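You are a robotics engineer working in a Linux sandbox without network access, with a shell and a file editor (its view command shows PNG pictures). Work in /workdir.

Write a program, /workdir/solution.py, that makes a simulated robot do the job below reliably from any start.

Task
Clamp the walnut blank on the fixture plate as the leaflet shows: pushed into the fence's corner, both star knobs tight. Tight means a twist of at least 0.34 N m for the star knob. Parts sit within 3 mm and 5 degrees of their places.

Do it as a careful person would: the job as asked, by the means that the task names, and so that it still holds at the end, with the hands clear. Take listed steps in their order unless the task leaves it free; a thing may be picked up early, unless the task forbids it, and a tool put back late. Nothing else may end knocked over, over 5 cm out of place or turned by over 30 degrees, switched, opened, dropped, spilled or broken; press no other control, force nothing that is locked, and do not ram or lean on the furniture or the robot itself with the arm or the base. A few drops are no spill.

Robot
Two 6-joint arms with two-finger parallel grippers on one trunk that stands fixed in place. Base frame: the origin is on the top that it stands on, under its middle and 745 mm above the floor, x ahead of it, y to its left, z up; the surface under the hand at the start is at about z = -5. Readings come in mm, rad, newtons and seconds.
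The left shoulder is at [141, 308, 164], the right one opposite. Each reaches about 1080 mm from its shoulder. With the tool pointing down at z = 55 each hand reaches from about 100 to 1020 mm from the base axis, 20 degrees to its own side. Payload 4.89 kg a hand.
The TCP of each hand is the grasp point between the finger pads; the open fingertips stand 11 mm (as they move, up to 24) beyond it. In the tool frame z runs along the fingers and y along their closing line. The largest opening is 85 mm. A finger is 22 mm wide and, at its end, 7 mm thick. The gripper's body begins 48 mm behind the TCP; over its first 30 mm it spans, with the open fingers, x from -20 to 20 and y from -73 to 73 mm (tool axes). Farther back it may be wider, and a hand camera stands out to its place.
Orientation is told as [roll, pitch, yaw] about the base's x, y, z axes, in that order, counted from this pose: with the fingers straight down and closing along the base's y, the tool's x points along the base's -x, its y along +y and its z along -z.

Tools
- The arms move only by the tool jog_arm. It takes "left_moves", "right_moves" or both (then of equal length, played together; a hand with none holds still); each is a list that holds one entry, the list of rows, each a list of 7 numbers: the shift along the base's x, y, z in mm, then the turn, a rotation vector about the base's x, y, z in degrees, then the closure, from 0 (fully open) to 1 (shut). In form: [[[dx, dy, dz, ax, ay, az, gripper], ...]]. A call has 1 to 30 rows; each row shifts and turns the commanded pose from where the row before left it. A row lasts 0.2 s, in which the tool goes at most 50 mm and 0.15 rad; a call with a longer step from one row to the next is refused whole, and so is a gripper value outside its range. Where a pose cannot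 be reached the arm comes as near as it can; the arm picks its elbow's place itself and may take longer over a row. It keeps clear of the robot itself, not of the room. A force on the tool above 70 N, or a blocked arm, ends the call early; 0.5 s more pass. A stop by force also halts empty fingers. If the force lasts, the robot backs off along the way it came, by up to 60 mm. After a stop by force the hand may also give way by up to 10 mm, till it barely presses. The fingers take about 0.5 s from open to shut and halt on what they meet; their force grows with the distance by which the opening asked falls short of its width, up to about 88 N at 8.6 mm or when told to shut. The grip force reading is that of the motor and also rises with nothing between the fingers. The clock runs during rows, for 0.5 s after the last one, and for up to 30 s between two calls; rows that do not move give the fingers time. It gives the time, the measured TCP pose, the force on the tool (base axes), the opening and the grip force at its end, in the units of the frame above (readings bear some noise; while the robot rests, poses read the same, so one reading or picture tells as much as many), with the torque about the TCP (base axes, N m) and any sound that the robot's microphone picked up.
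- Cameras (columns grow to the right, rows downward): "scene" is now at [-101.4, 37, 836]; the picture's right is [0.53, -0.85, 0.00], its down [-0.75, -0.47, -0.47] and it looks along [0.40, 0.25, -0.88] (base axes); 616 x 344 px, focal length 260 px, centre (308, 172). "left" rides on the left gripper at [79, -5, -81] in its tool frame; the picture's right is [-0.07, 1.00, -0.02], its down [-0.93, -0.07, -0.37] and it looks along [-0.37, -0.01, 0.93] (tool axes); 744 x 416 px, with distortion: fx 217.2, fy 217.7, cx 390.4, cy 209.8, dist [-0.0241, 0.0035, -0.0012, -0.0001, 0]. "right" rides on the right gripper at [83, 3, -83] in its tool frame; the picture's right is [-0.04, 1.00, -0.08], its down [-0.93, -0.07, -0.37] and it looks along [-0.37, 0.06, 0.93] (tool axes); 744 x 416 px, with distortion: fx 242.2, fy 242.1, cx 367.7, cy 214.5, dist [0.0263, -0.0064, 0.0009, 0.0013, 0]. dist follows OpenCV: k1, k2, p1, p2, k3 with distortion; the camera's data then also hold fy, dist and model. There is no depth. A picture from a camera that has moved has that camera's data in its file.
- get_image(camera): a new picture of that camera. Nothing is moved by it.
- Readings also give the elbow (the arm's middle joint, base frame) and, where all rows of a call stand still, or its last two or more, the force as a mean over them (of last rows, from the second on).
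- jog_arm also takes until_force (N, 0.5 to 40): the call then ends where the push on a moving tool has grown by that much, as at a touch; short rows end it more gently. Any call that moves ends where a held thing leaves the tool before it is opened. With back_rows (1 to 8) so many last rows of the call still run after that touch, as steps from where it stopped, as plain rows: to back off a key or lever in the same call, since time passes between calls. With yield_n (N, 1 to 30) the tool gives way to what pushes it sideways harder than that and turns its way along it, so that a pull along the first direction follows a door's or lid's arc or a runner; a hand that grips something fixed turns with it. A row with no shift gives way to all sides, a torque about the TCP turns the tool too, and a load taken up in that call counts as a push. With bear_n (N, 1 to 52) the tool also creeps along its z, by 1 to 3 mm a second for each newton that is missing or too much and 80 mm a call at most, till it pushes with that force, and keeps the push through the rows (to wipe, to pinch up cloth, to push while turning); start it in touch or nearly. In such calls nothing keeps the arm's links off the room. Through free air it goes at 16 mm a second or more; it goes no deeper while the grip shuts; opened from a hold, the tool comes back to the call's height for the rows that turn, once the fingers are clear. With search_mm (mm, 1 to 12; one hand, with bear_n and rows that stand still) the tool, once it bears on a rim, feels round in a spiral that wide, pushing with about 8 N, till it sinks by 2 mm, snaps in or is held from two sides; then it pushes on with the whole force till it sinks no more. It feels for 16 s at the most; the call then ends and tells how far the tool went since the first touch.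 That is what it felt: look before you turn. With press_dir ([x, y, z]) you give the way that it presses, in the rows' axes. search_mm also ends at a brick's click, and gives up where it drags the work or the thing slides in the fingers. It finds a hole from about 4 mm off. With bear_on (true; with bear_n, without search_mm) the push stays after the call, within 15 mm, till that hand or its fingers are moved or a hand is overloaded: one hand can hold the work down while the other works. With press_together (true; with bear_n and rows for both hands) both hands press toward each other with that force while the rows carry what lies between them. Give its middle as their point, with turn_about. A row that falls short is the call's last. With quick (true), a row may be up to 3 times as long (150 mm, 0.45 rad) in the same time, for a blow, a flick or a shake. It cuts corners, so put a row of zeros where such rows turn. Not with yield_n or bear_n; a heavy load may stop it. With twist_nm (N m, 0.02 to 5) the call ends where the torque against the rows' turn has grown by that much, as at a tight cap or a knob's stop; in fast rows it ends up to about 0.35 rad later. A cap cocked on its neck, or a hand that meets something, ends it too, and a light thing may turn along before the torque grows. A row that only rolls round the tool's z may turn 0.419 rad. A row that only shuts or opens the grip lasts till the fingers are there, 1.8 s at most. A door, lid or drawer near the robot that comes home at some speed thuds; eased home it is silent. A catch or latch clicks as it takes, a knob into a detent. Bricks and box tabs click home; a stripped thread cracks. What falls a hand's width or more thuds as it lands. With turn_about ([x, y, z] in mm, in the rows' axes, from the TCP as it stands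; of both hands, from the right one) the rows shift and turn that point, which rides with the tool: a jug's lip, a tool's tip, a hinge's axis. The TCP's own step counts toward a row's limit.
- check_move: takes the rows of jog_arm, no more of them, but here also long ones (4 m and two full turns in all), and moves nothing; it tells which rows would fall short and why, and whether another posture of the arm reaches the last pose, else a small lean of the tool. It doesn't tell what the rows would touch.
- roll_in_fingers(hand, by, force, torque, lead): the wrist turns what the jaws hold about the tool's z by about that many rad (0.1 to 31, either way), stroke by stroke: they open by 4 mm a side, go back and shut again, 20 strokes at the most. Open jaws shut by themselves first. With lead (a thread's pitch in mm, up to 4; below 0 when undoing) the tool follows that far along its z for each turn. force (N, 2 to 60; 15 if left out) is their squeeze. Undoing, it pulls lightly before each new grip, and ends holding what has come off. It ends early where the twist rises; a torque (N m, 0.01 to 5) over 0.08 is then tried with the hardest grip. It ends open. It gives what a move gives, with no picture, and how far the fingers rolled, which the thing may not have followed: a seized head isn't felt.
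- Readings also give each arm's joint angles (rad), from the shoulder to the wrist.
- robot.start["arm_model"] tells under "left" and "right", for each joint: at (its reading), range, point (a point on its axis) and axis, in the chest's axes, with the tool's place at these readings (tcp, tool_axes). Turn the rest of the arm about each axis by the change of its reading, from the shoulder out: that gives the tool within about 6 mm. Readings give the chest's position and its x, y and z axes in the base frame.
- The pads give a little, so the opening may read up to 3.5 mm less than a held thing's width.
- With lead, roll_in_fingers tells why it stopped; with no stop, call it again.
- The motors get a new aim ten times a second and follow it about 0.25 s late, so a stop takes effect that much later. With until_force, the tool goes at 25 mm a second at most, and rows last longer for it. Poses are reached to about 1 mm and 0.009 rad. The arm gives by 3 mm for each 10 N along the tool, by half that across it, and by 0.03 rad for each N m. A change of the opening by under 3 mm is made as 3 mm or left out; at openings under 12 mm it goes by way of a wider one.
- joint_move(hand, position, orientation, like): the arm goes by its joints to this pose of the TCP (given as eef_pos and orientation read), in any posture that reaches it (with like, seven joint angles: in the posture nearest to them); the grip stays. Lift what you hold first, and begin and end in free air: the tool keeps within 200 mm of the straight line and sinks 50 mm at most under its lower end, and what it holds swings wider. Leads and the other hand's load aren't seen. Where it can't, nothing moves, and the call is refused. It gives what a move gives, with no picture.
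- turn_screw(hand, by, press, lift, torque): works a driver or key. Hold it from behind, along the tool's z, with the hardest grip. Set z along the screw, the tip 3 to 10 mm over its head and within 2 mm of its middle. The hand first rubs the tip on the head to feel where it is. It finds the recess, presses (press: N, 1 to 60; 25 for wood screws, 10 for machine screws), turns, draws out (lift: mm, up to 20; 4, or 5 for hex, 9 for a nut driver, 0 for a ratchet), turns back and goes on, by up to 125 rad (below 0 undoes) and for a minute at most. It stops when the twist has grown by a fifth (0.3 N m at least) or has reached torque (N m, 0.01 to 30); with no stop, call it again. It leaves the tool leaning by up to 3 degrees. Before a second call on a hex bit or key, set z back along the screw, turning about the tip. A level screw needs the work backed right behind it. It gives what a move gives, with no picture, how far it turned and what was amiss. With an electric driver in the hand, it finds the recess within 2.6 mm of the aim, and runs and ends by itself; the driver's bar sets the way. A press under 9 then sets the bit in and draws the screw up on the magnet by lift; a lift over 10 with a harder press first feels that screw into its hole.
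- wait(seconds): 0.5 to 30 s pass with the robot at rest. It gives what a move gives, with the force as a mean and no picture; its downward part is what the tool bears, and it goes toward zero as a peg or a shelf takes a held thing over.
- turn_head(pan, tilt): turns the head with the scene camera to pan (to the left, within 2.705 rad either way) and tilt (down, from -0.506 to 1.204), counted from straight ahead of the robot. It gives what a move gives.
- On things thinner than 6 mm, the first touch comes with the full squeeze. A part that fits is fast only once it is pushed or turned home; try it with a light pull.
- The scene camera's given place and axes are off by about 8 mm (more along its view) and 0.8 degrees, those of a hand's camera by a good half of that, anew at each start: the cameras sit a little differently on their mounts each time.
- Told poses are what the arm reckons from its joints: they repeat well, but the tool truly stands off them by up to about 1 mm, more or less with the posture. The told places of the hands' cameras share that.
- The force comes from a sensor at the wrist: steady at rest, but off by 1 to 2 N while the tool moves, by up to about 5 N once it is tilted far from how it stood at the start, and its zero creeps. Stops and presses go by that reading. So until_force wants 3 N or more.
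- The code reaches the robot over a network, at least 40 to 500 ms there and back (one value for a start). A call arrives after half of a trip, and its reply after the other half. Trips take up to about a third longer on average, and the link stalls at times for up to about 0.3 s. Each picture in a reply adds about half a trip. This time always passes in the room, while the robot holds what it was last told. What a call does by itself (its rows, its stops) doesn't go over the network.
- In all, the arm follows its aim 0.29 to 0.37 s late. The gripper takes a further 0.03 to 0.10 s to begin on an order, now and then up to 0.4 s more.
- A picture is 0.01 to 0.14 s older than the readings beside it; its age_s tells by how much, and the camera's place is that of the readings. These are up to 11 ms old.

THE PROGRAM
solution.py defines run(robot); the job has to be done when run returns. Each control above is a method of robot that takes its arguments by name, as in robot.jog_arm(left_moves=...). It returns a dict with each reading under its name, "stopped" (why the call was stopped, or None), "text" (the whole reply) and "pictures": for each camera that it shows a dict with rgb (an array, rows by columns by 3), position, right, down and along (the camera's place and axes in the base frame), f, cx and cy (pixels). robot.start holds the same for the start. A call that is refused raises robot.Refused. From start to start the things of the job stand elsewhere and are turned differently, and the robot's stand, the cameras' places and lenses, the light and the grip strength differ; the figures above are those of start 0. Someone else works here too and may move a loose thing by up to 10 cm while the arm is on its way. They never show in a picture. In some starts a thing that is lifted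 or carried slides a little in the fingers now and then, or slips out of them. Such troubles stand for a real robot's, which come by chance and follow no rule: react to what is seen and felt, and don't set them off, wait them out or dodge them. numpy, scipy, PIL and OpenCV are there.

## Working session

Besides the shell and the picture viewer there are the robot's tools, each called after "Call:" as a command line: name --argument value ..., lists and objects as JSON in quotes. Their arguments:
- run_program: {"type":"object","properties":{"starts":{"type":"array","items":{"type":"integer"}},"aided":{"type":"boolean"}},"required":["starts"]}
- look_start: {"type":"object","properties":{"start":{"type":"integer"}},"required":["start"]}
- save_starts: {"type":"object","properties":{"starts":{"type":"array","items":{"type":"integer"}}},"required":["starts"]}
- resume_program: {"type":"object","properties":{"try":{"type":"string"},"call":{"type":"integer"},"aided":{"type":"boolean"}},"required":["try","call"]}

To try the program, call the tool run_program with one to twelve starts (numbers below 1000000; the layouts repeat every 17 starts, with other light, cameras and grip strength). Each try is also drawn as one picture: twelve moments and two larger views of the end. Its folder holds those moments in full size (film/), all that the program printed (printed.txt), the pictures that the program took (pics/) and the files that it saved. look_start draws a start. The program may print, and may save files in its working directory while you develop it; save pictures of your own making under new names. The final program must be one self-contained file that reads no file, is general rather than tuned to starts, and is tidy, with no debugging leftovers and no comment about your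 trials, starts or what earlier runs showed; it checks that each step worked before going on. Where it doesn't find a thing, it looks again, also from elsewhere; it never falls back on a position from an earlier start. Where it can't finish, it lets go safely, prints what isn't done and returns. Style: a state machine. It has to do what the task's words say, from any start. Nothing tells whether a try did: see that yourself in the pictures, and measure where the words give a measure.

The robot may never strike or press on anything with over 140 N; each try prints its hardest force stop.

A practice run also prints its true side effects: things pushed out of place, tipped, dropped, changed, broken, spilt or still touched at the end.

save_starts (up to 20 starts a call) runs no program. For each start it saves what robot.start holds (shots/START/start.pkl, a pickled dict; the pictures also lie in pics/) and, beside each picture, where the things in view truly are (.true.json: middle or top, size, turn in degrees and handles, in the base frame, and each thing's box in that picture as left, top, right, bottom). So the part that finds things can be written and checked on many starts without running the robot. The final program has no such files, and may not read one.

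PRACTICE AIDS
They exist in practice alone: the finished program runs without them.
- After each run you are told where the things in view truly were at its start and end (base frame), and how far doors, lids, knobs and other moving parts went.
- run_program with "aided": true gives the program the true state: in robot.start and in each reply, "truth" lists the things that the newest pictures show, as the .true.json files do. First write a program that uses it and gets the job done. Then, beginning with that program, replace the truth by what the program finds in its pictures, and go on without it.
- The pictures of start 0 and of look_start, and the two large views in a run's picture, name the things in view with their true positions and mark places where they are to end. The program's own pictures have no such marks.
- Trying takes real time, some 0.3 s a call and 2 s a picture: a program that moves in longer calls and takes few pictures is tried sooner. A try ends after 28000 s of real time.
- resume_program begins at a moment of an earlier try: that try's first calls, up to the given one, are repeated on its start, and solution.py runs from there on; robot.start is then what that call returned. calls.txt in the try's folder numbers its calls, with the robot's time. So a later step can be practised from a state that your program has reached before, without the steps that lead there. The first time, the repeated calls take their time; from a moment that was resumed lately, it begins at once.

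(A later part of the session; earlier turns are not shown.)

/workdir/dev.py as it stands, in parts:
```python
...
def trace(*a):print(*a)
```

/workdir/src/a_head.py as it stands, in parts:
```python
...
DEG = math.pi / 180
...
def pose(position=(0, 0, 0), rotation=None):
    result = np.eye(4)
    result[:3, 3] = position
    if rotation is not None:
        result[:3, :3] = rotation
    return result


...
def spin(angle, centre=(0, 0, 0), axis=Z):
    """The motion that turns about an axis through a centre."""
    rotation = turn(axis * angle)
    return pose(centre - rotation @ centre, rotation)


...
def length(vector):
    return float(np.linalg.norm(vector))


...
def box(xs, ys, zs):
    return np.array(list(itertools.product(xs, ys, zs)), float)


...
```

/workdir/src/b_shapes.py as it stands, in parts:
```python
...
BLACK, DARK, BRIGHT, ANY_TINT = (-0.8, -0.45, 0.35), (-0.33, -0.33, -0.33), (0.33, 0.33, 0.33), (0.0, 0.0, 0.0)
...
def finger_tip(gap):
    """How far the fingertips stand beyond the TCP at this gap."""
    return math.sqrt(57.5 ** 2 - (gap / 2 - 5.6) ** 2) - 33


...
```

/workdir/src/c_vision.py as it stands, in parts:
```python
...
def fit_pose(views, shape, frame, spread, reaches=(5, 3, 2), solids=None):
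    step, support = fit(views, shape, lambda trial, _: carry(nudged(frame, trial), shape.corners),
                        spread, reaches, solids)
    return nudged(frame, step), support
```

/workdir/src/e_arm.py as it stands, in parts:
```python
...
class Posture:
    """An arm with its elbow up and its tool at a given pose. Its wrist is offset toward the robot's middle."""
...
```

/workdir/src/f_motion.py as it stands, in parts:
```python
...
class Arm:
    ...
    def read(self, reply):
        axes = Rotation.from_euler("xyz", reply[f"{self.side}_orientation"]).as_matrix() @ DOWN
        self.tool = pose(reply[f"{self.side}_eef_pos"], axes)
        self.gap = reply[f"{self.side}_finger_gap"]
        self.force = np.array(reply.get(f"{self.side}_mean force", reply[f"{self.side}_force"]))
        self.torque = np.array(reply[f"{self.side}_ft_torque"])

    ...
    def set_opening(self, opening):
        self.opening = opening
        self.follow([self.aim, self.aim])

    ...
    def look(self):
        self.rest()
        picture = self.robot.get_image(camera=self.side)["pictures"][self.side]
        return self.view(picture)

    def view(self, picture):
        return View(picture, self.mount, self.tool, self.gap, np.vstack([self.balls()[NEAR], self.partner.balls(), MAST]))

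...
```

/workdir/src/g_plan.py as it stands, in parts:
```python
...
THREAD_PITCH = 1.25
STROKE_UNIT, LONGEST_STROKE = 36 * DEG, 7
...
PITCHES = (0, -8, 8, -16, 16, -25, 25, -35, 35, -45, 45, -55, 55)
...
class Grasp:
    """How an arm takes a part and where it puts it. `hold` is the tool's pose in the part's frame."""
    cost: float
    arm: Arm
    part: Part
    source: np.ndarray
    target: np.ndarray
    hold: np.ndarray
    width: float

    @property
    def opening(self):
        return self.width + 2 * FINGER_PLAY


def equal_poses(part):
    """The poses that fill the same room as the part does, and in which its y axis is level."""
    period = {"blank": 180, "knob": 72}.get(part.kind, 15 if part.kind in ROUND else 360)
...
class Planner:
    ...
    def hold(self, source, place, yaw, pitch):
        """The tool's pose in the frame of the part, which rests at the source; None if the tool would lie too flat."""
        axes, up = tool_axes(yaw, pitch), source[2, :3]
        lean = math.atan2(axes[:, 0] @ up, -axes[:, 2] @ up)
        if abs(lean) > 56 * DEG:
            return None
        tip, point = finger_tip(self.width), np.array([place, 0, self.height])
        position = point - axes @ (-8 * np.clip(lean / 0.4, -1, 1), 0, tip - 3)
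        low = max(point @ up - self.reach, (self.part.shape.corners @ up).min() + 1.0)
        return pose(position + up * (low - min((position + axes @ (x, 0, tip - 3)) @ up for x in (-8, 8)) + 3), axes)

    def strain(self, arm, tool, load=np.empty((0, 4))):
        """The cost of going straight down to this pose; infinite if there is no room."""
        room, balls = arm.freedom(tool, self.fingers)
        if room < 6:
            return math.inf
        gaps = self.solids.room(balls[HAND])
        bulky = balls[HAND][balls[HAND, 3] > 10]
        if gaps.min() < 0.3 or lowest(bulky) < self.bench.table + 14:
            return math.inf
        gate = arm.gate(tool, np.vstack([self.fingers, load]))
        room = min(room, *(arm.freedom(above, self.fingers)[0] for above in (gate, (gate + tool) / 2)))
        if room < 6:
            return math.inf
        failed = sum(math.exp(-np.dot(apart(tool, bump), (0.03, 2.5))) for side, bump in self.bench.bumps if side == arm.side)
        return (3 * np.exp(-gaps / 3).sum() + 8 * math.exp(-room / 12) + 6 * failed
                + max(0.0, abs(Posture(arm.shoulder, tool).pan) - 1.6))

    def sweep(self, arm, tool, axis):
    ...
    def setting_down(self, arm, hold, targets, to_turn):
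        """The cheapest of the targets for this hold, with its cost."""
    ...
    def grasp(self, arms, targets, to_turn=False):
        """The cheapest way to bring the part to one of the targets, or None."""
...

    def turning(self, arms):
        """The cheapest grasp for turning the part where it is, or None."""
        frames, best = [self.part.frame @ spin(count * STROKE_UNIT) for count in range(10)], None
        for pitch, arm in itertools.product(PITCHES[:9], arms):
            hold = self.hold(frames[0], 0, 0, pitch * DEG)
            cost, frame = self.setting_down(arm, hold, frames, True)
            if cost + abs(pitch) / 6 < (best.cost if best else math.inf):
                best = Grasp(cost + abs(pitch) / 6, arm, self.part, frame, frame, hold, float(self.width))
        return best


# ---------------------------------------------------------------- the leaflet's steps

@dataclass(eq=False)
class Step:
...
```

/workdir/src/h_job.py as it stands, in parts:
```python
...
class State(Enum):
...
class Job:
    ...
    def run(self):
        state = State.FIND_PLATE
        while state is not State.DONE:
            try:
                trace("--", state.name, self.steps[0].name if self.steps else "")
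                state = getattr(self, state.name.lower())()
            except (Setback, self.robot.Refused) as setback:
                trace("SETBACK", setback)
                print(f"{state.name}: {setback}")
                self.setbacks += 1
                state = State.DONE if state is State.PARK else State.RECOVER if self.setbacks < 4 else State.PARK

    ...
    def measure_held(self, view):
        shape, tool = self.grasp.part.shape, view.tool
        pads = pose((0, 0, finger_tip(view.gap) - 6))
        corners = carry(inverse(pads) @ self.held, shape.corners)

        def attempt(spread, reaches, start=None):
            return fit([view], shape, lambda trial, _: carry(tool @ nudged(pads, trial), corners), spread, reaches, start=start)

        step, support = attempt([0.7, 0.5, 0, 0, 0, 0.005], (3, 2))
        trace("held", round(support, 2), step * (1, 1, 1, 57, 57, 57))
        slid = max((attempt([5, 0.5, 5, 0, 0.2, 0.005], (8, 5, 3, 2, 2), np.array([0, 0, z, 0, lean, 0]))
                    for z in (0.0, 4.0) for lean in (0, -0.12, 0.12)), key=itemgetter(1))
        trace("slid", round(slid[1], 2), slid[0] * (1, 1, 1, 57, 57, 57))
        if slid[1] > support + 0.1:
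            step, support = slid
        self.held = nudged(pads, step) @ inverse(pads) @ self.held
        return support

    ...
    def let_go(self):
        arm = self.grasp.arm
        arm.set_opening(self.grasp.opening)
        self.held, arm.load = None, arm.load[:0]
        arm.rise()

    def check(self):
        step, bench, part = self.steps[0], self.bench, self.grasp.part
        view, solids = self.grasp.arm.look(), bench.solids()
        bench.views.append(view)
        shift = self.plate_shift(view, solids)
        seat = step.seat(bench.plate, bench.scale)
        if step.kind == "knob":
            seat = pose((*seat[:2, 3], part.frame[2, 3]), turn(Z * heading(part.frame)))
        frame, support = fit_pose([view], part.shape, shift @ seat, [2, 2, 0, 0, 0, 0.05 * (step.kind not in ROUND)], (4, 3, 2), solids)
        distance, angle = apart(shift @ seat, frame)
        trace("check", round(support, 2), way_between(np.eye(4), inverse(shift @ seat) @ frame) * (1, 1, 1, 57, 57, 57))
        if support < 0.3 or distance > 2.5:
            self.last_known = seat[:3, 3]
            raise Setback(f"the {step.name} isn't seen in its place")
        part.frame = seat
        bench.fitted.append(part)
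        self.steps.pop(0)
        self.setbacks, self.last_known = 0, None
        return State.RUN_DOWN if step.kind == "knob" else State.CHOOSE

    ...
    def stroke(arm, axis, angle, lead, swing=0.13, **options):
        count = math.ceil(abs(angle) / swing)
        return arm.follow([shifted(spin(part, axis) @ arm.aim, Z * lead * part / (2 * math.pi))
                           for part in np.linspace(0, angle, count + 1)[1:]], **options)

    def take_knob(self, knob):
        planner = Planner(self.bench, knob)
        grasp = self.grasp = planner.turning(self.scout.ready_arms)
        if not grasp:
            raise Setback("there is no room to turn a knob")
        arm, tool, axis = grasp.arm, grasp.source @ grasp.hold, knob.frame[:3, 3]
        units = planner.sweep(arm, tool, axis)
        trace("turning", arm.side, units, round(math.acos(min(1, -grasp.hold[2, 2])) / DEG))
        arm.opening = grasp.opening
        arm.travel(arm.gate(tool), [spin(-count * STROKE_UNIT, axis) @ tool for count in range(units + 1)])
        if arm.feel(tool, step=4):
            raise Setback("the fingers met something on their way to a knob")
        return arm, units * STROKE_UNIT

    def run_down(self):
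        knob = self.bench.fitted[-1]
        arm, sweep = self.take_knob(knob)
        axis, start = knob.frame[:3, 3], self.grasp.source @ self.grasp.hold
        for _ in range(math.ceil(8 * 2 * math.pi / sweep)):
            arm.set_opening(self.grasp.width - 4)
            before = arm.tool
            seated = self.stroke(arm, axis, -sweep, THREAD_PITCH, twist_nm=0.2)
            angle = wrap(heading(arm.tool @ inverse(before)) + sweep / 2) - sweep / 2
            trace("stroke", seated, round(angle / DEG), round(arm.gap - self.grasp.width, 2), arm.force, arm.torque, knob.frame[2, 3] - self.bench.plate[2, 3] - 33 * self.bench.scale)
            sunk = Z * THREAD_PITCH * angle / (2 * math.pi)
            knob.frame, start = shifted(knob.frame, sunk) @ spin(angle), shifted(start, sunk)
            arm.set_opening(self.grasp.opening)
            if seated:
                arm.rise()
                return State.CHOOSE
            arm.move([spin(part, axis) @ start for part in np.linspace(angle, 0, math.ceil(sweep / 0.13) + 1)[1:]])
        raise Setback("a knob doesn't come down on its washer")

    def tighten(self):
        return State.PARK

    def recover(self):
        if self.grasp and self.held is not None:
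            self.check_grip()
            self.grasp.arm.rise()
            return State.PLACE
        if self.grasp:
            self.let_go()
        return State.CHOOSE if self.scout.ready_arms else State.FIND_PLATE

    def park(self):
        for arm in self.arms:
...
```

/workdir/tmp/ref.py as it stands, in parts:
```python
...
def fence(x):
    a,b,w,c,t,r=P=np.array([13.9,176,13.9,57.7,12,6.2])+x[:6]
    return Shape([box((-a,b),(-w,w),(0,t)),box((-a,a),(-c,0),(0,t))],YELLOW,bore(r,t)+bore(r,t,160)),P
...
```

View /workdir/tmp/a.png

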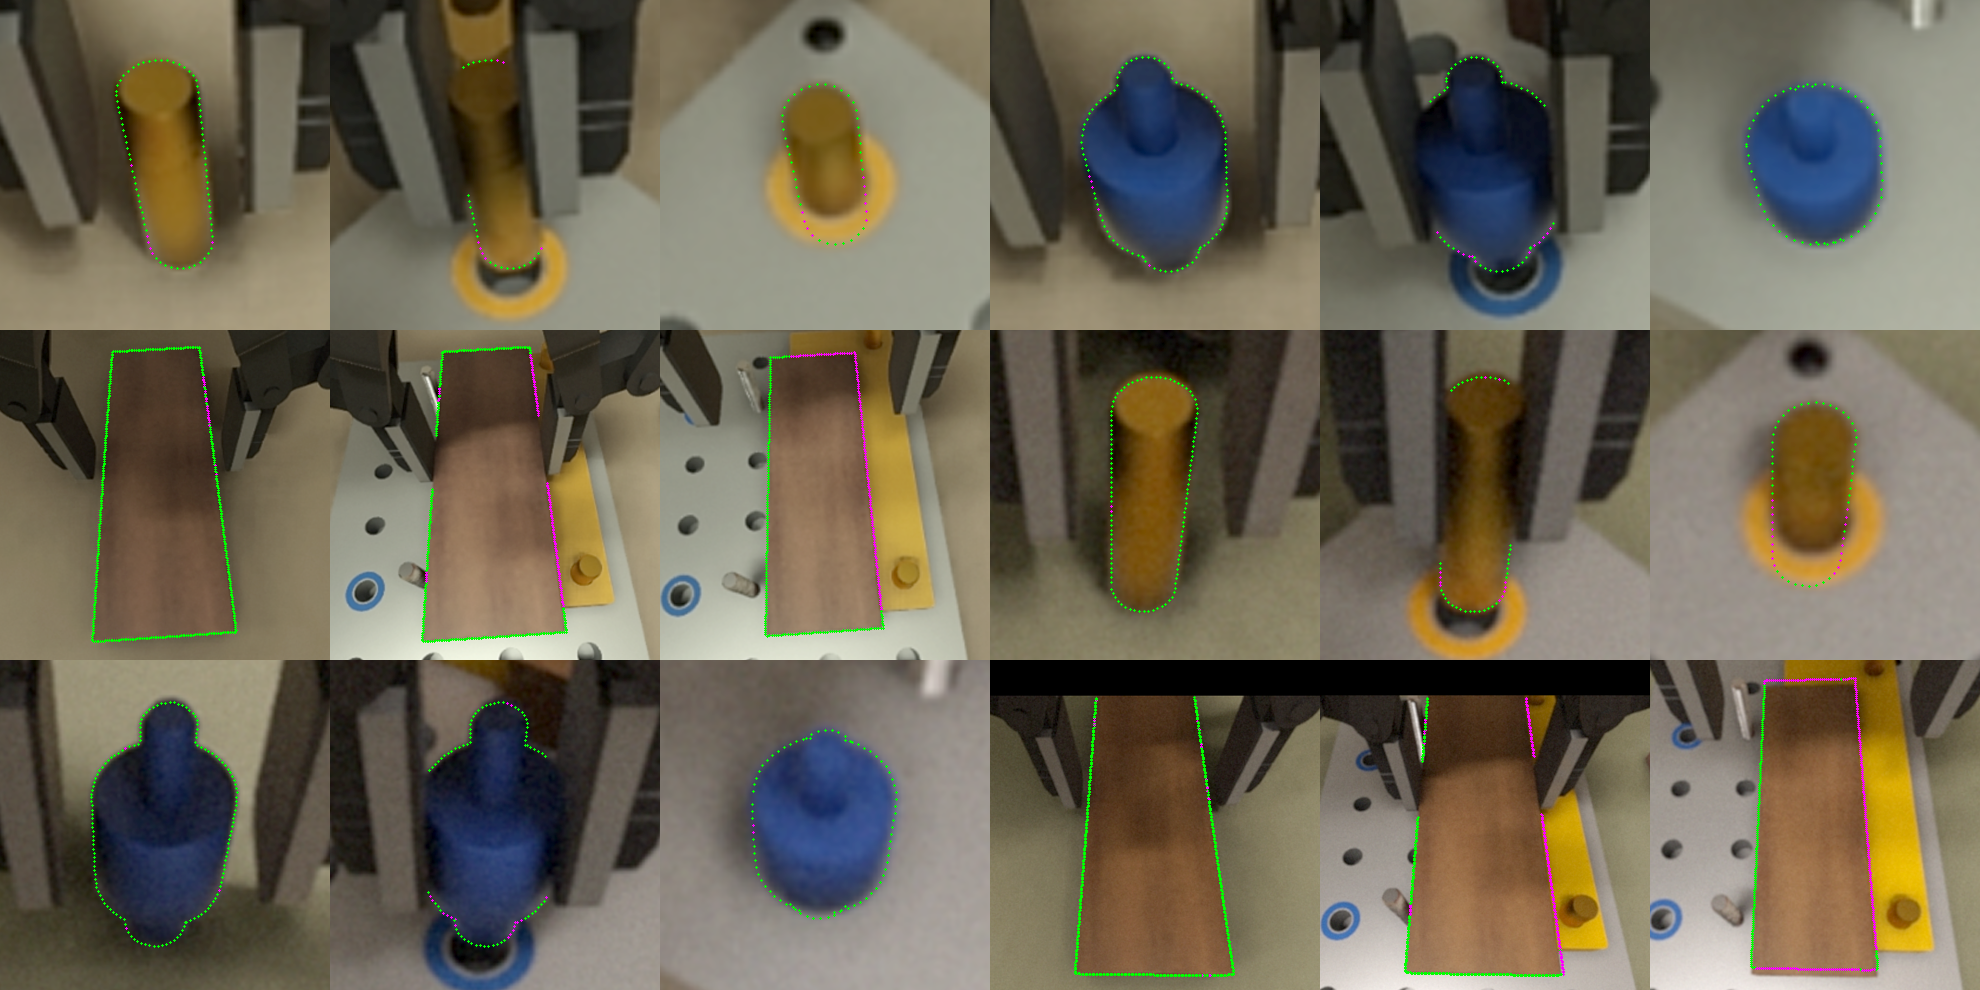

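```bash
cd /workdir && python3 - <<'E'
p='src/b_shapes.py';s=open(p).read()
s=s.replace('''    @property
    def middle(self):''','''    def untinted(self):
        other = copy.copy(self)
        other.tint = ANY_TINT
        return other

    @property
    def middle(self):''')
open(p,'w').write(s)
p='src/g_plan.py';s=open(p).read()
a=s.index('        lean = math.atan2(axes[:, 0] @ up');b=s.index('    def strain')
s=s[:a]+'''        if -axes[:, 2] @ up < math.cos(56 * DEG):
            return None
        point = np.array([place, 0, self.height])
        reach = min(self.reach, point @ up - (self.part.shape.corners @ up).min() - 1.0)
        pad = box(range(-8, 9), [0], finger_tip(self.width) - np.arange(3, 30)) @ axes.T
        heights = pad @ up - (pad @ up).min() + 3
        middle = np.average(pad, axis=0, weights=np.exp(-(heights - reach) ** 2 / 4))
        return pose(point - middle + up * (middle @ up - (pad @ up).min() + 3 - reach), axes)

'''+s[b:]
s=s.replace('''                + max(0.0, abs(Posture(arm.shoulder, tool).pan) - 1.6))''','''                + max(0.0, abs(Posture(arm.shoulder, tool).pan) - 1.6)
                + max(0.0, length(tool[:3, 3] - arm.shoulder) - 650) / 200)''')
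a=s.index('    def turning');b=s.index('\n\n# ---------------------------------------------------------------- the leaflet')
s=s[:a]+'''    def turning(self, arms, firmly):
        """The cheapest grasp for turning a knob where it is, or None: on two lobes, or firmly on three."""
        if firmly:
            frames, width = equal_poses(self.part), self.width - 1.5
            grips = [(1.7 * self.bench.scale, side * math.pi / 2) for side in (1, -1)]
        else:
            frames, width = [self.part.frame @ spin(count * STROKE_UNIT) for count in range(10)], self.width
            grips = [(0, 0)]
        best = None
        for pitch, arm, (place, yaw) in itertools.product(PITCHES[:9], arms, grips):
            if not best or abs(pitch) / 6 < best.cost:
                hold = self.hold(frames[0], place, yaw, pitch * DEG)
                cost, frame = self.setting_down(arm, hold, frames, True)
                if cost + abs(pitch) / 6 < (best.cost if best else math.inf):
                    best = Grasp(cost + abs(pitch) / 6, arm, self.part, frame, frame, hold, float(width))
        return best
'''+s[b:]
open(p,'w').write(s)
p='src/h_job.py';s=open(p).read()
s=s.replace('''        shape, tool = self.grasp.part.shape, view.tool
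''','''        shape, tool = self.grasp.part.shape_on_plate, view.tool
''')
s=s.replace("attempt([5, 0.5, 5, 0, 0.2, 0.005]","attempt([0.1, 0.5, 5, 0, 0.2, 0.005]")
s=s.replace("fit_pose([view], part.shape, shift @ seat","fit_pose([view], part.shape_on_plate, shift @ seat")
s=s.replace("def take_knob(self, knob):","def take_knob(self, knob, firmly=False):").replace("planner.turning(self.scout.ready_arms)","planner.turning(self.scout.ready_arms, firmly)")
s=s.replace("arm.set_opening(self.grasp.width - 4)","arm.set_opening(self.grasp.width - 2)")
s=s.replace("self.setbacks < 4","self.setbacks < 6")
s=s.replace('''    def tighten(self):
        return State.PARK
''','''    def tighten(self):
        for knob in self.bench.fitted[::-1][:2]:
            arm, sweep = self.take_knob(knob, True)
            arm.set_opening(self.grasp.width - 2)
            twists, zero = [], arm.torque[2]
            while len(twists) < min(sweep / (3 * DEG), 40) and (len(twists) < 5 or np.median(twists[-5:]) < 0.6):
                self.stroke(arm, knob.frame[:3, 3], -3 * DEG, THREAD_PITCH)
                twists.append(arm.torque[2] + np.cross(arm.tool[:3, 3] - knob.frame[:3, 3], arm.force)[2] / 1000)
            trace("TWISTS", round(arm.gap - self.grasp.width, 2), zero, *np.round(twists, 2))
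            self.let_go()
        arm.look()
        return State.PARK
''')
open(p,'w').write(s)
p='src/e_bench.py';s=open(p).read()
s=s.replace('''    @property
    def merit(self):''','''    @property
    def shape_on_plate(self):
        """The blank's tint is no help beside the fence."""
        return self.shape.untinted() if self.kind == "blank" else self.shape

    @property
    def merit(self):''')
open(p,'w').write(s)
E
cat > tmp/sum.py <<'E'
import sys,re,glob,pickle
for r in sorted(sum((glob.glob('runs/%s*'%a) for a in sys.argv[1:]),[]),key=lambda r:(r[:8],int(r.split('start')[1]))):
    print('==',r);L=open(r+'/trace.txt').read().split('\n');cur='';held=0
    for l in L:
        w=l.split()
        if len(w)<2:continue
        if w[1]=='--':cur=' '.join(w[3:]);continue
        show=w[1] in('SETBACK','SEARCHED','look_from','look_for','NOTE')
        if w[1]=='TWISTS':print('  ',w[0],'TW n=%d'%(len(w)-4),*w[-5:])
        if w[1]=='calibrated':show=int(w[4])<6
        if w[1]=='survey':show=len(w)<32 or min(map(float,w[5::2]))<.6
        if w[1]=='held':held=float(w[2]);show=held<.5
        if w[1]=='slid':show=float(w[2])>held+.1
        if w[1] in('sight','check','plate'):show=float(w[2])<.55 or max(abs(float(x)) for x in re.findall(r'-?\d+\.\d*',l.split('[')[2]))>2.2
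        if w[1]=='pull':show=w[2]=='False'
        if show:print('  ',re.sub(r' +',' ',l)[:170],'<',cur)
    try:
        for i,(n,k,o) in enumerate(pickle.load(open(r+'/tap.pkl','rb'))):
            if n not in('jog_arm','wait'):continue
            t=[l for l in o['text'].split('\n') if not l.startswith(('clock','left_','right_','chest','head pan','left joints','right joints')) and 'by the amount asked' not in l and l.strip()]
            if t and 'search_mm' not in k:print('   TEXT',i,' / '.join(t)[:200])
    except FileNotFoundError:pass
E
./build; python3 tmp/sum.py 016
```

```text
== runs/016_start0
Traceback (most recent call last):
  File "/workdir/tmp/sum.py", line 14, in <module>
    if w[1] in('sight','check','plate'):show=float(w[2])<.55 or max(abs(float(x)) for x in re.findall(r'-?\d+\.\d*',l.split('[')[2]))>2.2
                                             ~~~~~^^^^^^
ValueError: could not convert string to float: 'pin'
```

Call:
run_program --starts '[1,2,3,6,9,10,15,13]'

```text
start 1: the program ran to its end; ended at 471 s after 241 calls; force stops 0; side effects: none; picture: runs/019_start1/film.png
truly, at the start (base frame, mm): corner fence middle [262.0, 744.0, 5.0], turned -69.0 degrees; walnut blank middle [477.0, 751.0, 8.0], turned 76.0 degrees; locating pin middle [515.0, 592.0, 20.0], turned 9.0 degrees; heel post middle [503.0, 245.0, 21.0], turned -106.0 degrees; clamp arm middle [501.0, 351.0, 4.0], turned 170.0 degrees; thick washer middle [543.0, 501.0, 10.0], turned 174.0 degrees; locating pin middle [412.0, 297.0, 20.0], turned -10.0 degrees; heel post middle [152.0, 355.0, 21.0], turned 82.0 degrees; clamp arm middle [456.0, 193.0, 4.0], turned -66.0 degrees; thick washer middle [534.0, 422.0, 10.0], turned 174.0 degrees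; star knob middle [372.0, 98.0, 12.0], turned -124.0 degrees; star knob middle [511.0, 84.0, 12.0], turned 60.0 degrees; red gear middle [445.0, 29.0, 15.0], turned 174.0 degrees; tall spacer middle [429.0, -53.0, 9.0], turned -152.0 degrees; yellow gear middle [271.0, 9.0, 16.0], turned -144.0 degrees; tall spacer middle [382.0, -98.0, 9.0], turned 174.0 degrees
truly, at the end (base frame, mm): corner fence middle [424.0, 493.0, 25.0], turned -96.0 degrees; walnut blank middle [403.0, 478.0, 28.0], turned 84.0 degrees; locating pin middle [437.0, 414.0, 25.0], turned 39.0 degrees; heel post middle [333.0, 543.0, 28.0], turned -81.0 degrees; clamp arm middle [501.0, 351.0, 4.0], turned 170.0 degrees; thick washer middle [543.0, 501.0, 10.0], turned 174.0 degrees; heel post middle [317.0, 329.0, 10.0], turned 25.0 degrees; clamp arm middle [456.0, 193.0, 4.0], turned -66.0 degrees; thick washer middle [534.0, 422.0, 10.0], turned 174.0 degrees; star knob middle [372.0, 98.0, 12.0], turned -124.0 degrees; star knob middle [511.0, 84.0, 12.0], turned 60.0 degrees; fixture leaflet middle [676.0, 401.0, 130.0], turned -98.0 degrees; green gear middle [267.0, -94.0, 14.0], turned -120.0 degrees; yellow gear middle [271.0, 9.0, 16.0], turned -144.0 degrees; tall spacer middle [333.0, -149.0, 9.0], turned 151.0 degrees; tall spacer middle [382.0, -98.0, 9.0], turned 174.0 degrees
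PLACE: the left arm was held up
RECOVER: the right locating pin slipped out
PICK: the left arm was held up
RECOVER: the blank slipped out
PLACE: the right arm was held up
RECOVER: the right heel post slipped out
APPROACH: the right heel post isn't where it was
CHOOSE: no grasp brings the right heel post to its place
CHOOSE: no grasp brings the right heel post to its place
CHOOSE: no grasp brings the right heel post to its place

start 2: the program ran to its end; ended at 1213 s after 545 calls; force stops 0; side effects: none; picture: runs/019_start2/film.png
truly, at the start (base frame, mm): corner fence middle [456.0, 724.0, -4.0], turned -82.0 degrees; walnut blank middle [205.0, 600.0, -2.0], turned 76.0 degrees; heel post middle [435.0, 402.0, 11.0], turned -52.0 degrees; clamp arm middle [418.0, 269.0, -5.0], turned 106.0 degrees; thick washer middle [493.0, 467.0, 0.0], turned 174.0 degrees; heel post middle [347.0, 243.0, 11.0], turned 79.0 degrees; clamp arm middle [359.0, 161.0, -5.0], turned -105.0 degrees; thick washer middle [485.0, 387.0, 0.0], turned 174.0 degrees; star knob middle [494.0, 151.0, 2.0], turned -124.0 degrees; fixture leaflet middle [638.0, 397.0, 116.0], turned -96.0 degrees; red gear middle [371.0, 33.0, 7.0], turned 178.0 degrees; short spacer middle [407.0, -97.0, -6.0], turned 160.0 degrees; tall spacer middle [332.0, -69.0, 0.0], turned -162.0 degrees; yellow gear middle [241.0, -31.0, 5.0], turned -151.0 degrees; tall spacer middle [305.0, -114.0, 0.0], turned 176.0 degrees; short spacer middle [433.0, -172.0, -6.0], turned 115.0 degrees
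truly, at the end (base frame, mm): corner fence middle [372.0, 457.0, 14.0], turned -96.0 degrees; walnut blank middle [351.0, 442.0, 17.0], turned 84.0 degrees; locating pin middle [385.0, 382.0, 14.0], turned 9.0 degrees; heel post middle [270.0, 396.0, 18.0], turned -112.0 degrees; clamp arm middle [302.0, 390.0, 31.0], turned -95.0 degrees; locating pin middle [400.0, 530.0, 14.0], turned -21.0 degrees; heel post middle [285.0, 504.0, 17.0], turned 67.0 degrees; clamp arm middle [313.0, 502.0, 30.0], turned -96.0 degrees; star knob middle [311.0, 388.0, 52.0], turned -65.0 degrees; star knob middle [323.0, 499.0, 51.0], turned -34.0 degrees; fixture leaflet middle [638.0, 397.0, 116.0], turned -96.0 degrees; yellow gear middle [241.0, -31.0, 5.0], turned -151.0 degrees; tall spacer middle [332.0, -69.0, 0.0], turned -162.0 degrees; tall spacer middle [305.0, -114.0, 0.0], turned 176.0 degrees; tall spacer middle [299.0, -162.0, 0.0], turned 159.0 degrees; green gear middle [221.0, -159.0, 7.0], turned -49.0 degrees

start 3: the program ran to its end; ended at 316 s after 172 calls; force stops 0; side effects: none; picture: runs/019_start3/film.png
truly, at the start (base frame, mm): corner fence middle [376.0, 775.0, 4.0], turned -61.0 degrees; walnut blank middle [180.0, 829.0, 7.0], turned 66.0 degrees; locating pin middle [195.0, 518.0, 18.0], turned 87.0 degrees; heel post middle [358.0, 214.0, 19.0], turned 148.0 degrees; clamp arm middle [437.0, 354.0, 3.0], turned -121.0 degrees; thick washer middle [510.0, 546.0, 8.0], turned 177.0 degrees; heel post middle [370.0, 311.0, 19.0], turned 83.0 degrees; clamp arm middle [401.0, 216.0, 3.0], turned 17.0 degrees; thick washer middle [505.0, 466.0, 8.0], turned 177.0 degrees; star knob middle [206.0, 192.0, 10.0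], turned -13.0 degrees; star knob middle [460.0, 163.0, 10.0], turned -5.0 degrees; red gear middle [426.0, 81.0, 15.0], turned 134.0 degrees; tall spacer middle [388.0, 23.0, 8.0], turned -168.0 degrees; short spacer middle [479.0, -3.0, 2.0], turned 129.0 degrees; tall spacer middle [415.0, -17.0, 8.0], turned -161.0 degrees; short spacer middle [450.0, -66.0, 2.0], turned 152.0 degrees
truly, at the end (base frame, mm): corner fence middle [376.0, 775.0, 4.0], turned -61.0 degrees; walnut blank middle [180.0, 829.0, 7.0], turned 66.0 degrees; thick washer middle [510.0, 546.0, 8.0], turned 177.0 degrees; locating pin middle [156.0, 363.0, 18.0], turned -59.0 degrees; star knob middle [206.0, 192.0, 10.0], turned -13.0 degrees; star knob middle [460.0, 163.0, 10.0], turned -5.0 degrees; gear board middle [392.0, -338.0, 32.0], turned -96.0 degrees; tall spacer middle [364.0, -127.0, 8.0], turned -165.0 degrees; white gear middle [251.0, -175.0, 7.0], turned -141.0 degrees; gear toy leaflet middle [617.0, -322.0, 141.0], turned -93.0 degrees; short spacer middle [486.0, -102.0, 2.0], turned 142.0 degrees; short spacer middle [450.0, -66.0, 2.0], turned 152.0 degrees; tall spacer middle [415.0, -17.0, 8.0], turned -161.0 degrees; green gear middle [265.0, -22.0, 15.0], turned -114.0 degrees; short spacer middle [479.0, -3.0, 2.0], turned 129.0 degrees; purple gear middle [266.0, -536.0, 9.0], turned 52.0 degrees
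PICK: the fingers met something on their way down
APPROACH: the right locating pin isn't where it was
APPROACH: the right locating pin isn't where it was
APPROACH: the right locating pin isn't where it was
APPROACH: the right locating pin isn't where it was
APPROACH: the right locating pin isn't where it was

start 6: the program ran to its end; ended at 508 s after 219 calls; force stops 0; side effects: none; picture: runs/019_start6/film.png
truly, at the start (base frame, mm): corner fence middle [528.0, 612.0, 4.0], turned -108.0 degrees; walnut blank middle [360.0, 597.0, 7.0], turned -32.0 degrees; locating pin middle [209.0, 378.0, 18.0], turned -149.0 degrees; heel post middle [448.0, 233.0, 19.0], turned -68.0 degrees; clamp arm middle [69.0, 236.0, 3.0], turned -97.0 degrees; thick washer middle [515.0, 391.0, 9.0], turned 153.0 degrees; locating pin middle [325.0, 78.0, 18.0], turned -65.0 degrees; heel post middle [171.0, 420.0, 19.0], turned 116.0 degrees; clamp arm middle [408.0, 139.0, 3.0], turned 16.0 degrees; thick washer middle [497.0, 302.0, 9.0], turned 167.0 degrees; star knob middle [181.0, 281.0, 10.0], turned -17.0 degrees; star knob middle [517.0, 126.0, 10.0], turned 164.0 degrees; gear toy leaflet middle [476.0, -494.0, 132.0], turned -103.0 degrees; short spacer middle [363.0, -222.0, 2.0], turned 162.0 degrees; short spacer middle [404.0, -141.0, 2.0], turned 179.0 degrees; short spacer middle [321.0, -258.0, 2.0], turned 167.0 degrees
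truly, at the end (base frame, mm): corner fence middle [395.0, 385.0, 23.0], turned -103.0 degrees; walnut blank middle [372.0, 373.0, 26.0], turned 77.0 degrees; clamp arm middle [69.0, 236.0, 3.0], turned -97.0 degrees; heel post middle [171.0, 420.0, 19.0], turned 116.0 degrees; clamp arm middle [408.0, 139.0, 3.0], turned 16.0 degrees; star knob middle [181.0, 281.0, 10.0], turned -17.0 degrees
PICK: the fingers met something on their way down
PICK: the fingers met something on their way down
PICK: the fingers met something on their way down
PICK: the fingers met something on their way down
PICK: the fingers met something on their way down
PICK: the fingers met something on their way down

start 9: the program ran to its end; ended at 229 s after 111 calls; force stops 0; side effects: pallet pin1 is still touched; picture: runs/019_start9/film.png
truly, at the start (base frame, mm): corner fence middle [361.0, 704.0, -1.0], turned -97.0 degrees; heel post middle [463.0, 96.0, 15.0], turned 73.0 degrees; clamp arm middle [352.0, 197.0, -2.0], turned -29.0 degrees; thick washer middle [393.0, 436.0, 4.0], turned 176.0 degrees; heel post middle [321.0, 27.0, 15.0], turned -157.0 degrees; clamp arm middle [294.0, 145.0, -2.0], turned 50.0 degrees; thick washer middle [388.0, 356.0, 4.0], turned 176.0 degrees; star knob middle [-63.0, 332.0, 6.0], turned -51.0 degrees; star knob middle [156.0, 14.0, 6.0], turned -158.0 degrees; fixture leaflet middle [532.0, 450.0, 117.0], turned -89.0 degrees; short spacer middle [368.0, -146.0, -3.0], turned 174.0 degrees; red gear middle [299.0, -47.0, 10.0], turned 146.0 degrees; short spacer middle [323.0, -183.0, -3.0], turned 143.0 degrees; tall spacer middle [252.0, -109.0, 4.0], turned -177.0 degrees
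truly, at the end (base frame, mm): corner fence middle [361.0, 704.0, -1.0], turned -97.0 degrees; walnut blank middle [157.0, 683.0, 2.0], turned -17.0 degrees; heel post middle [463.0, 96.0, 15.0], turned 73.0 degrees; clamp arm middle [352.0, 197.0, -2.0], turned -29.0 degrees; thick washer middle [393.0, 436.0, 4.0], turned 176.0 degrees; locating pin middle [294.0, 477.0, 113.0], turned -178.0 degrees; heel post middle [321.0, 27.0, 15.0], turned -157.0 degrees; clamp arm middle [294.0, 145.0, -2.0], turned 50.0 degrees; thick washer middle [388.0, 356.0, 4.0], turned 176.0 degrees; star knob middle [-63.0, 332.0, 6.0], turned -51.0 degrees; star knob middle [156.0, 14.0, 6.0], turned -158.0 degrees; fixture leaflet middle [532.0, 450.0, 117.0], turned -89.0 degrees
PLACE: the right arm was held up
PLACE: the right arm was held up
PLACE: the right arm was held up
PLACE: the right arm was held up
PLACE: the right arm was held up
PLACE: the right arm was held up

start 10: the program ran to its end; ended at 340 s after 152 calls; force stops 0; side effects: none; picture: runs/019_start10/film.png
truly, at the start (base frame, mm): corner fence middle [357.0, 318.0, 3.0], turned -105.0 degrees; walnut blank middle [194.0, 283.0, 6.0], turned -139.0 degrees; clamp arm middle [343.0, -118.0, 2.0], turned -100.0 degrees; thick washer middle [467.0, 89.0, 7.0], turned -178.0 degrees; clamp arm middle [440.0, -159.0, 2.0], turned 166.0 degrees; thick washer middle [470.0, 9.0, 7.0], turned -178.0 degrees; star knob middle [344.0, -288.0, 9.0], turned 133.0 degrees; fixture leaflet middle [635.0, 49.0, 134.0], turned -90.0 degrees; red gear middle [460.0, -400.0, 12.0], turned 174.0 degrees; short spacer middle [461.0, -467.0, 1.0], turned 169.0 degrees; yellow gear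 middle [346.0, -415.0, 13.0], turned -122.0 degrees; tall spacer middle [373.0, -479.0, 7.0], turned 175.0 degrees
truly, at the end (base frame, mm): corner fence middle [350.0, 63.0, 22.0], turned -88.0 degrees; walnut blank middle [194.0, 283.0, 6.0], turned -139.0 degrees; locating pin middle [373.0, -11.0, 22.0], turned -106.0 degrees; heel post middle [186.0, -124.0, 18.0], turned -81.0 degrees; clamp arm middle [343.0, -118.0, 2.0], turned -100.0 degrees; thick washer middle [467.0, 89.0, 7.0], turned -178.0 degrees; locating pin middle [368.0, 141.0, 22.0], turned 38.0 degrees; heel post middle [362.0, -226.0, 18.0], turned -63.0 degrees; clamp arm middle [440.0, -159.0, 2.0], turned 166.0 degrees; thick washer middle [470.0, 9.0, 7.0], turned -178.0 degrees; star knob middle [344.0, -288.0, 9.0], turned 133.0 degrees; star knob middle [76.0, -304.0, 9.0], turned 105.0 degrees; fixture leaflet middle [635.0, 49.0, 134.0], turned -90.0 degrees
APPROACH: the right arm has no free way
APPROACH: the right arm has no free way
APPROACH: the right arm has no free way
APPROACH: the right arm has no free way
APPROACH: the right arm has no free way
APPROACH: the right arm has no free way

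start 15: the program ran to its end; ended at 351 s after 169 calls; force stops 0; side effects: none; picture: runs/019_start15/film.png
truly, at the start (base frame, mm): corner fence middle [208.0, 438.0, -3.0], turned -53.0 degrees; walnut blank middle [-11.0, 248.0, 0.0], turned -46.0 degrees; locating pin middle [274.0, 334.0, 12.0], turned 53.0 degrees; heel post middle [281.0, 41.0, 13.0], turned -13.0 degrees; clamp arm middle [360.0, 63.0, -4.0], turned -86.0 degrees; thick washer middle [332.0, 251.0, 2.0], turned -176.0 degrees; heel post middle [255.0, -17.0, 2.0], turned 94.0 degrees; clamp arm middle [345.0, -54.0, -4.0], turned -79.0 degrees; thick washer middle [339.0, 172.0, 2.0], turned -176.0 degrees; star knob middle [-30.0, 123.0, 3.0], turned 170.0 degrees; star knob middle [122.0, -157.0, 3.0], turned -171.0 degrees; fixture leaflet middle [465.0, 323.0, 115.0], turned -80.0 degrees; red gear middle [262.0, -199.0, 8.0], turned 161.0 degrees; short spacer middle [367.0, -284.0, -5.0], turned 173.0 degrees
truly, at the end (base frame, mm): corner fence middle [216.0, 220.0, 17.0], turned -85.0 degrees; walnut blank middle [-11.0, 248.0, 0.0], turned -46.0 degrees; locating pin middle [244.0, 145.0, 17.0], turned 109.0 degrees; heel post middle [281.0, 41.0, 13.0], turned -13.0 degrees; clamp arm middle [360.0, 63.0, -4.0], turned -86.0 degrees; thick washer middle [332.0, 251.0, 2.0], turned -176.0 degrees; locating pin middle [231.0, 300.0, 17.0], turned -41.0 degrees; heel post middle [255.0, -17.0, 2.0], turned 94.0 degrees; clamp arm middle [345.0, -54.0, -4.0], turned -79.0 degrees; thick washer middle [339.0, 172.0, 2.0], turned -176.0 degrees; star knob middle [-30.0, 123.0, 3.0], turned 170.0 degrees; star knob middle [122.0, -157.0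, 3.0], turned -171.0 degrees; fixture leaflet middle [465.0, 323.0, 115.0], turned -80.0 degrees; red gear middle [262.0, -199.0, 8.0], turned 161.0 degrees
APPROACH: the right arm has no free way
APPROACH: the right arm has no free way
APPROACH: the right arm has no free way
APPROACH: the right arm has no free way
APPROACH: the right arm has no free way
APPROACH: the right arm has no free way

start 13: the program ran to its end; ended at 978 s after 496 calls; force stops 0; side effects: none; picture: runs/019_start13/film.png
truly, at the start (base frame, mm): corner fence middle [411.0, 445.0, 0.0], turned -92.0 degrees; walnut blank middle [95.0, 265.0, 3.0], turned 47.0 degrees; heel post middle [427.0, 30.0, 15.0], turned -144.0 degrees; clamp arm middle [236.0, -171.0, -1.0], turned -174.0 degrees; thick washer middle [486.0, 221.0, 5.0], turned 175.0 degrees; heel post middle [197.0, -112.0, 15.0], turned -31.0 degrees; clamp arm middle [481.0, -9.0, -1.0], turned -2.0 degrees; thick washer middle [479.0, 141.0, 5.0], turned 175.0 degrees; star knob middle [390.0, -168.0, 6.0], turned 9.0 degrees; star knob middle [113.0, -23.0, 6.0], turned 32.0 degrees; fixture leaflet middle [616.0, 93.0, 118.0], turned -95.0 degrees; red gear middle [337.0, -247.0, 11.0], turned 177.0 degrees
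truly, at the end (base frame, mm): corner fence middle [367.0, 210.0, 19.0], turned -95.0 degrees; walnut blank middle [346.0, 191.0, 22.0], turned 85.0 degrees; locating pin middle [381.0, 132.0, 19.0], turned -119.0 degrees; heel post middle [266.0, 143.0, 22.0], turned -118.0 degrees; clamp arm middle [305.0, 255.0, 36.0], turned -95.0 degrees; locating pin middle [395.0, 285.0, 19.0], turned -50.0 degrees; heel post middle [277.0, 258.0, 22.0], turned 32.0 degrees; clamp arm middle [295.0, 141.0, 35.0], turned -95.0 degrees; thick washer middle [304.0, 140.0, 43.0], turned -100.0 degrees; star knob middle [314.0, 256.0, 61.0], turned 105.0 degrees; star knob middle [304.0, 138.0, 57.0], turned -73.0 degrees; fixture leaflet middle [616.0, 93.0, 118.0], turned -95.0 degrees
APPROACH: the left arm was held up
```

```bash
cd /workdir; python3 tmp/sum.py 019 | head -150
```

```text
== runs/019_start1
   [53] look_from the right arm has no free way < left locating pinTraceback (most recent call last):
  File "/workdir/tmp/sum.py", line 14, in <module>
    if w[1] in('sight','check','plate'):show=float(w[2])<.55 or max(abs(float(x)) for x in re.findall(r'-?\d+\.\d*',l.split('[')[2]))>2.2
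                                             ~~~~~^^^^^^
ValueError: could not convert string to float: 'pin'
```

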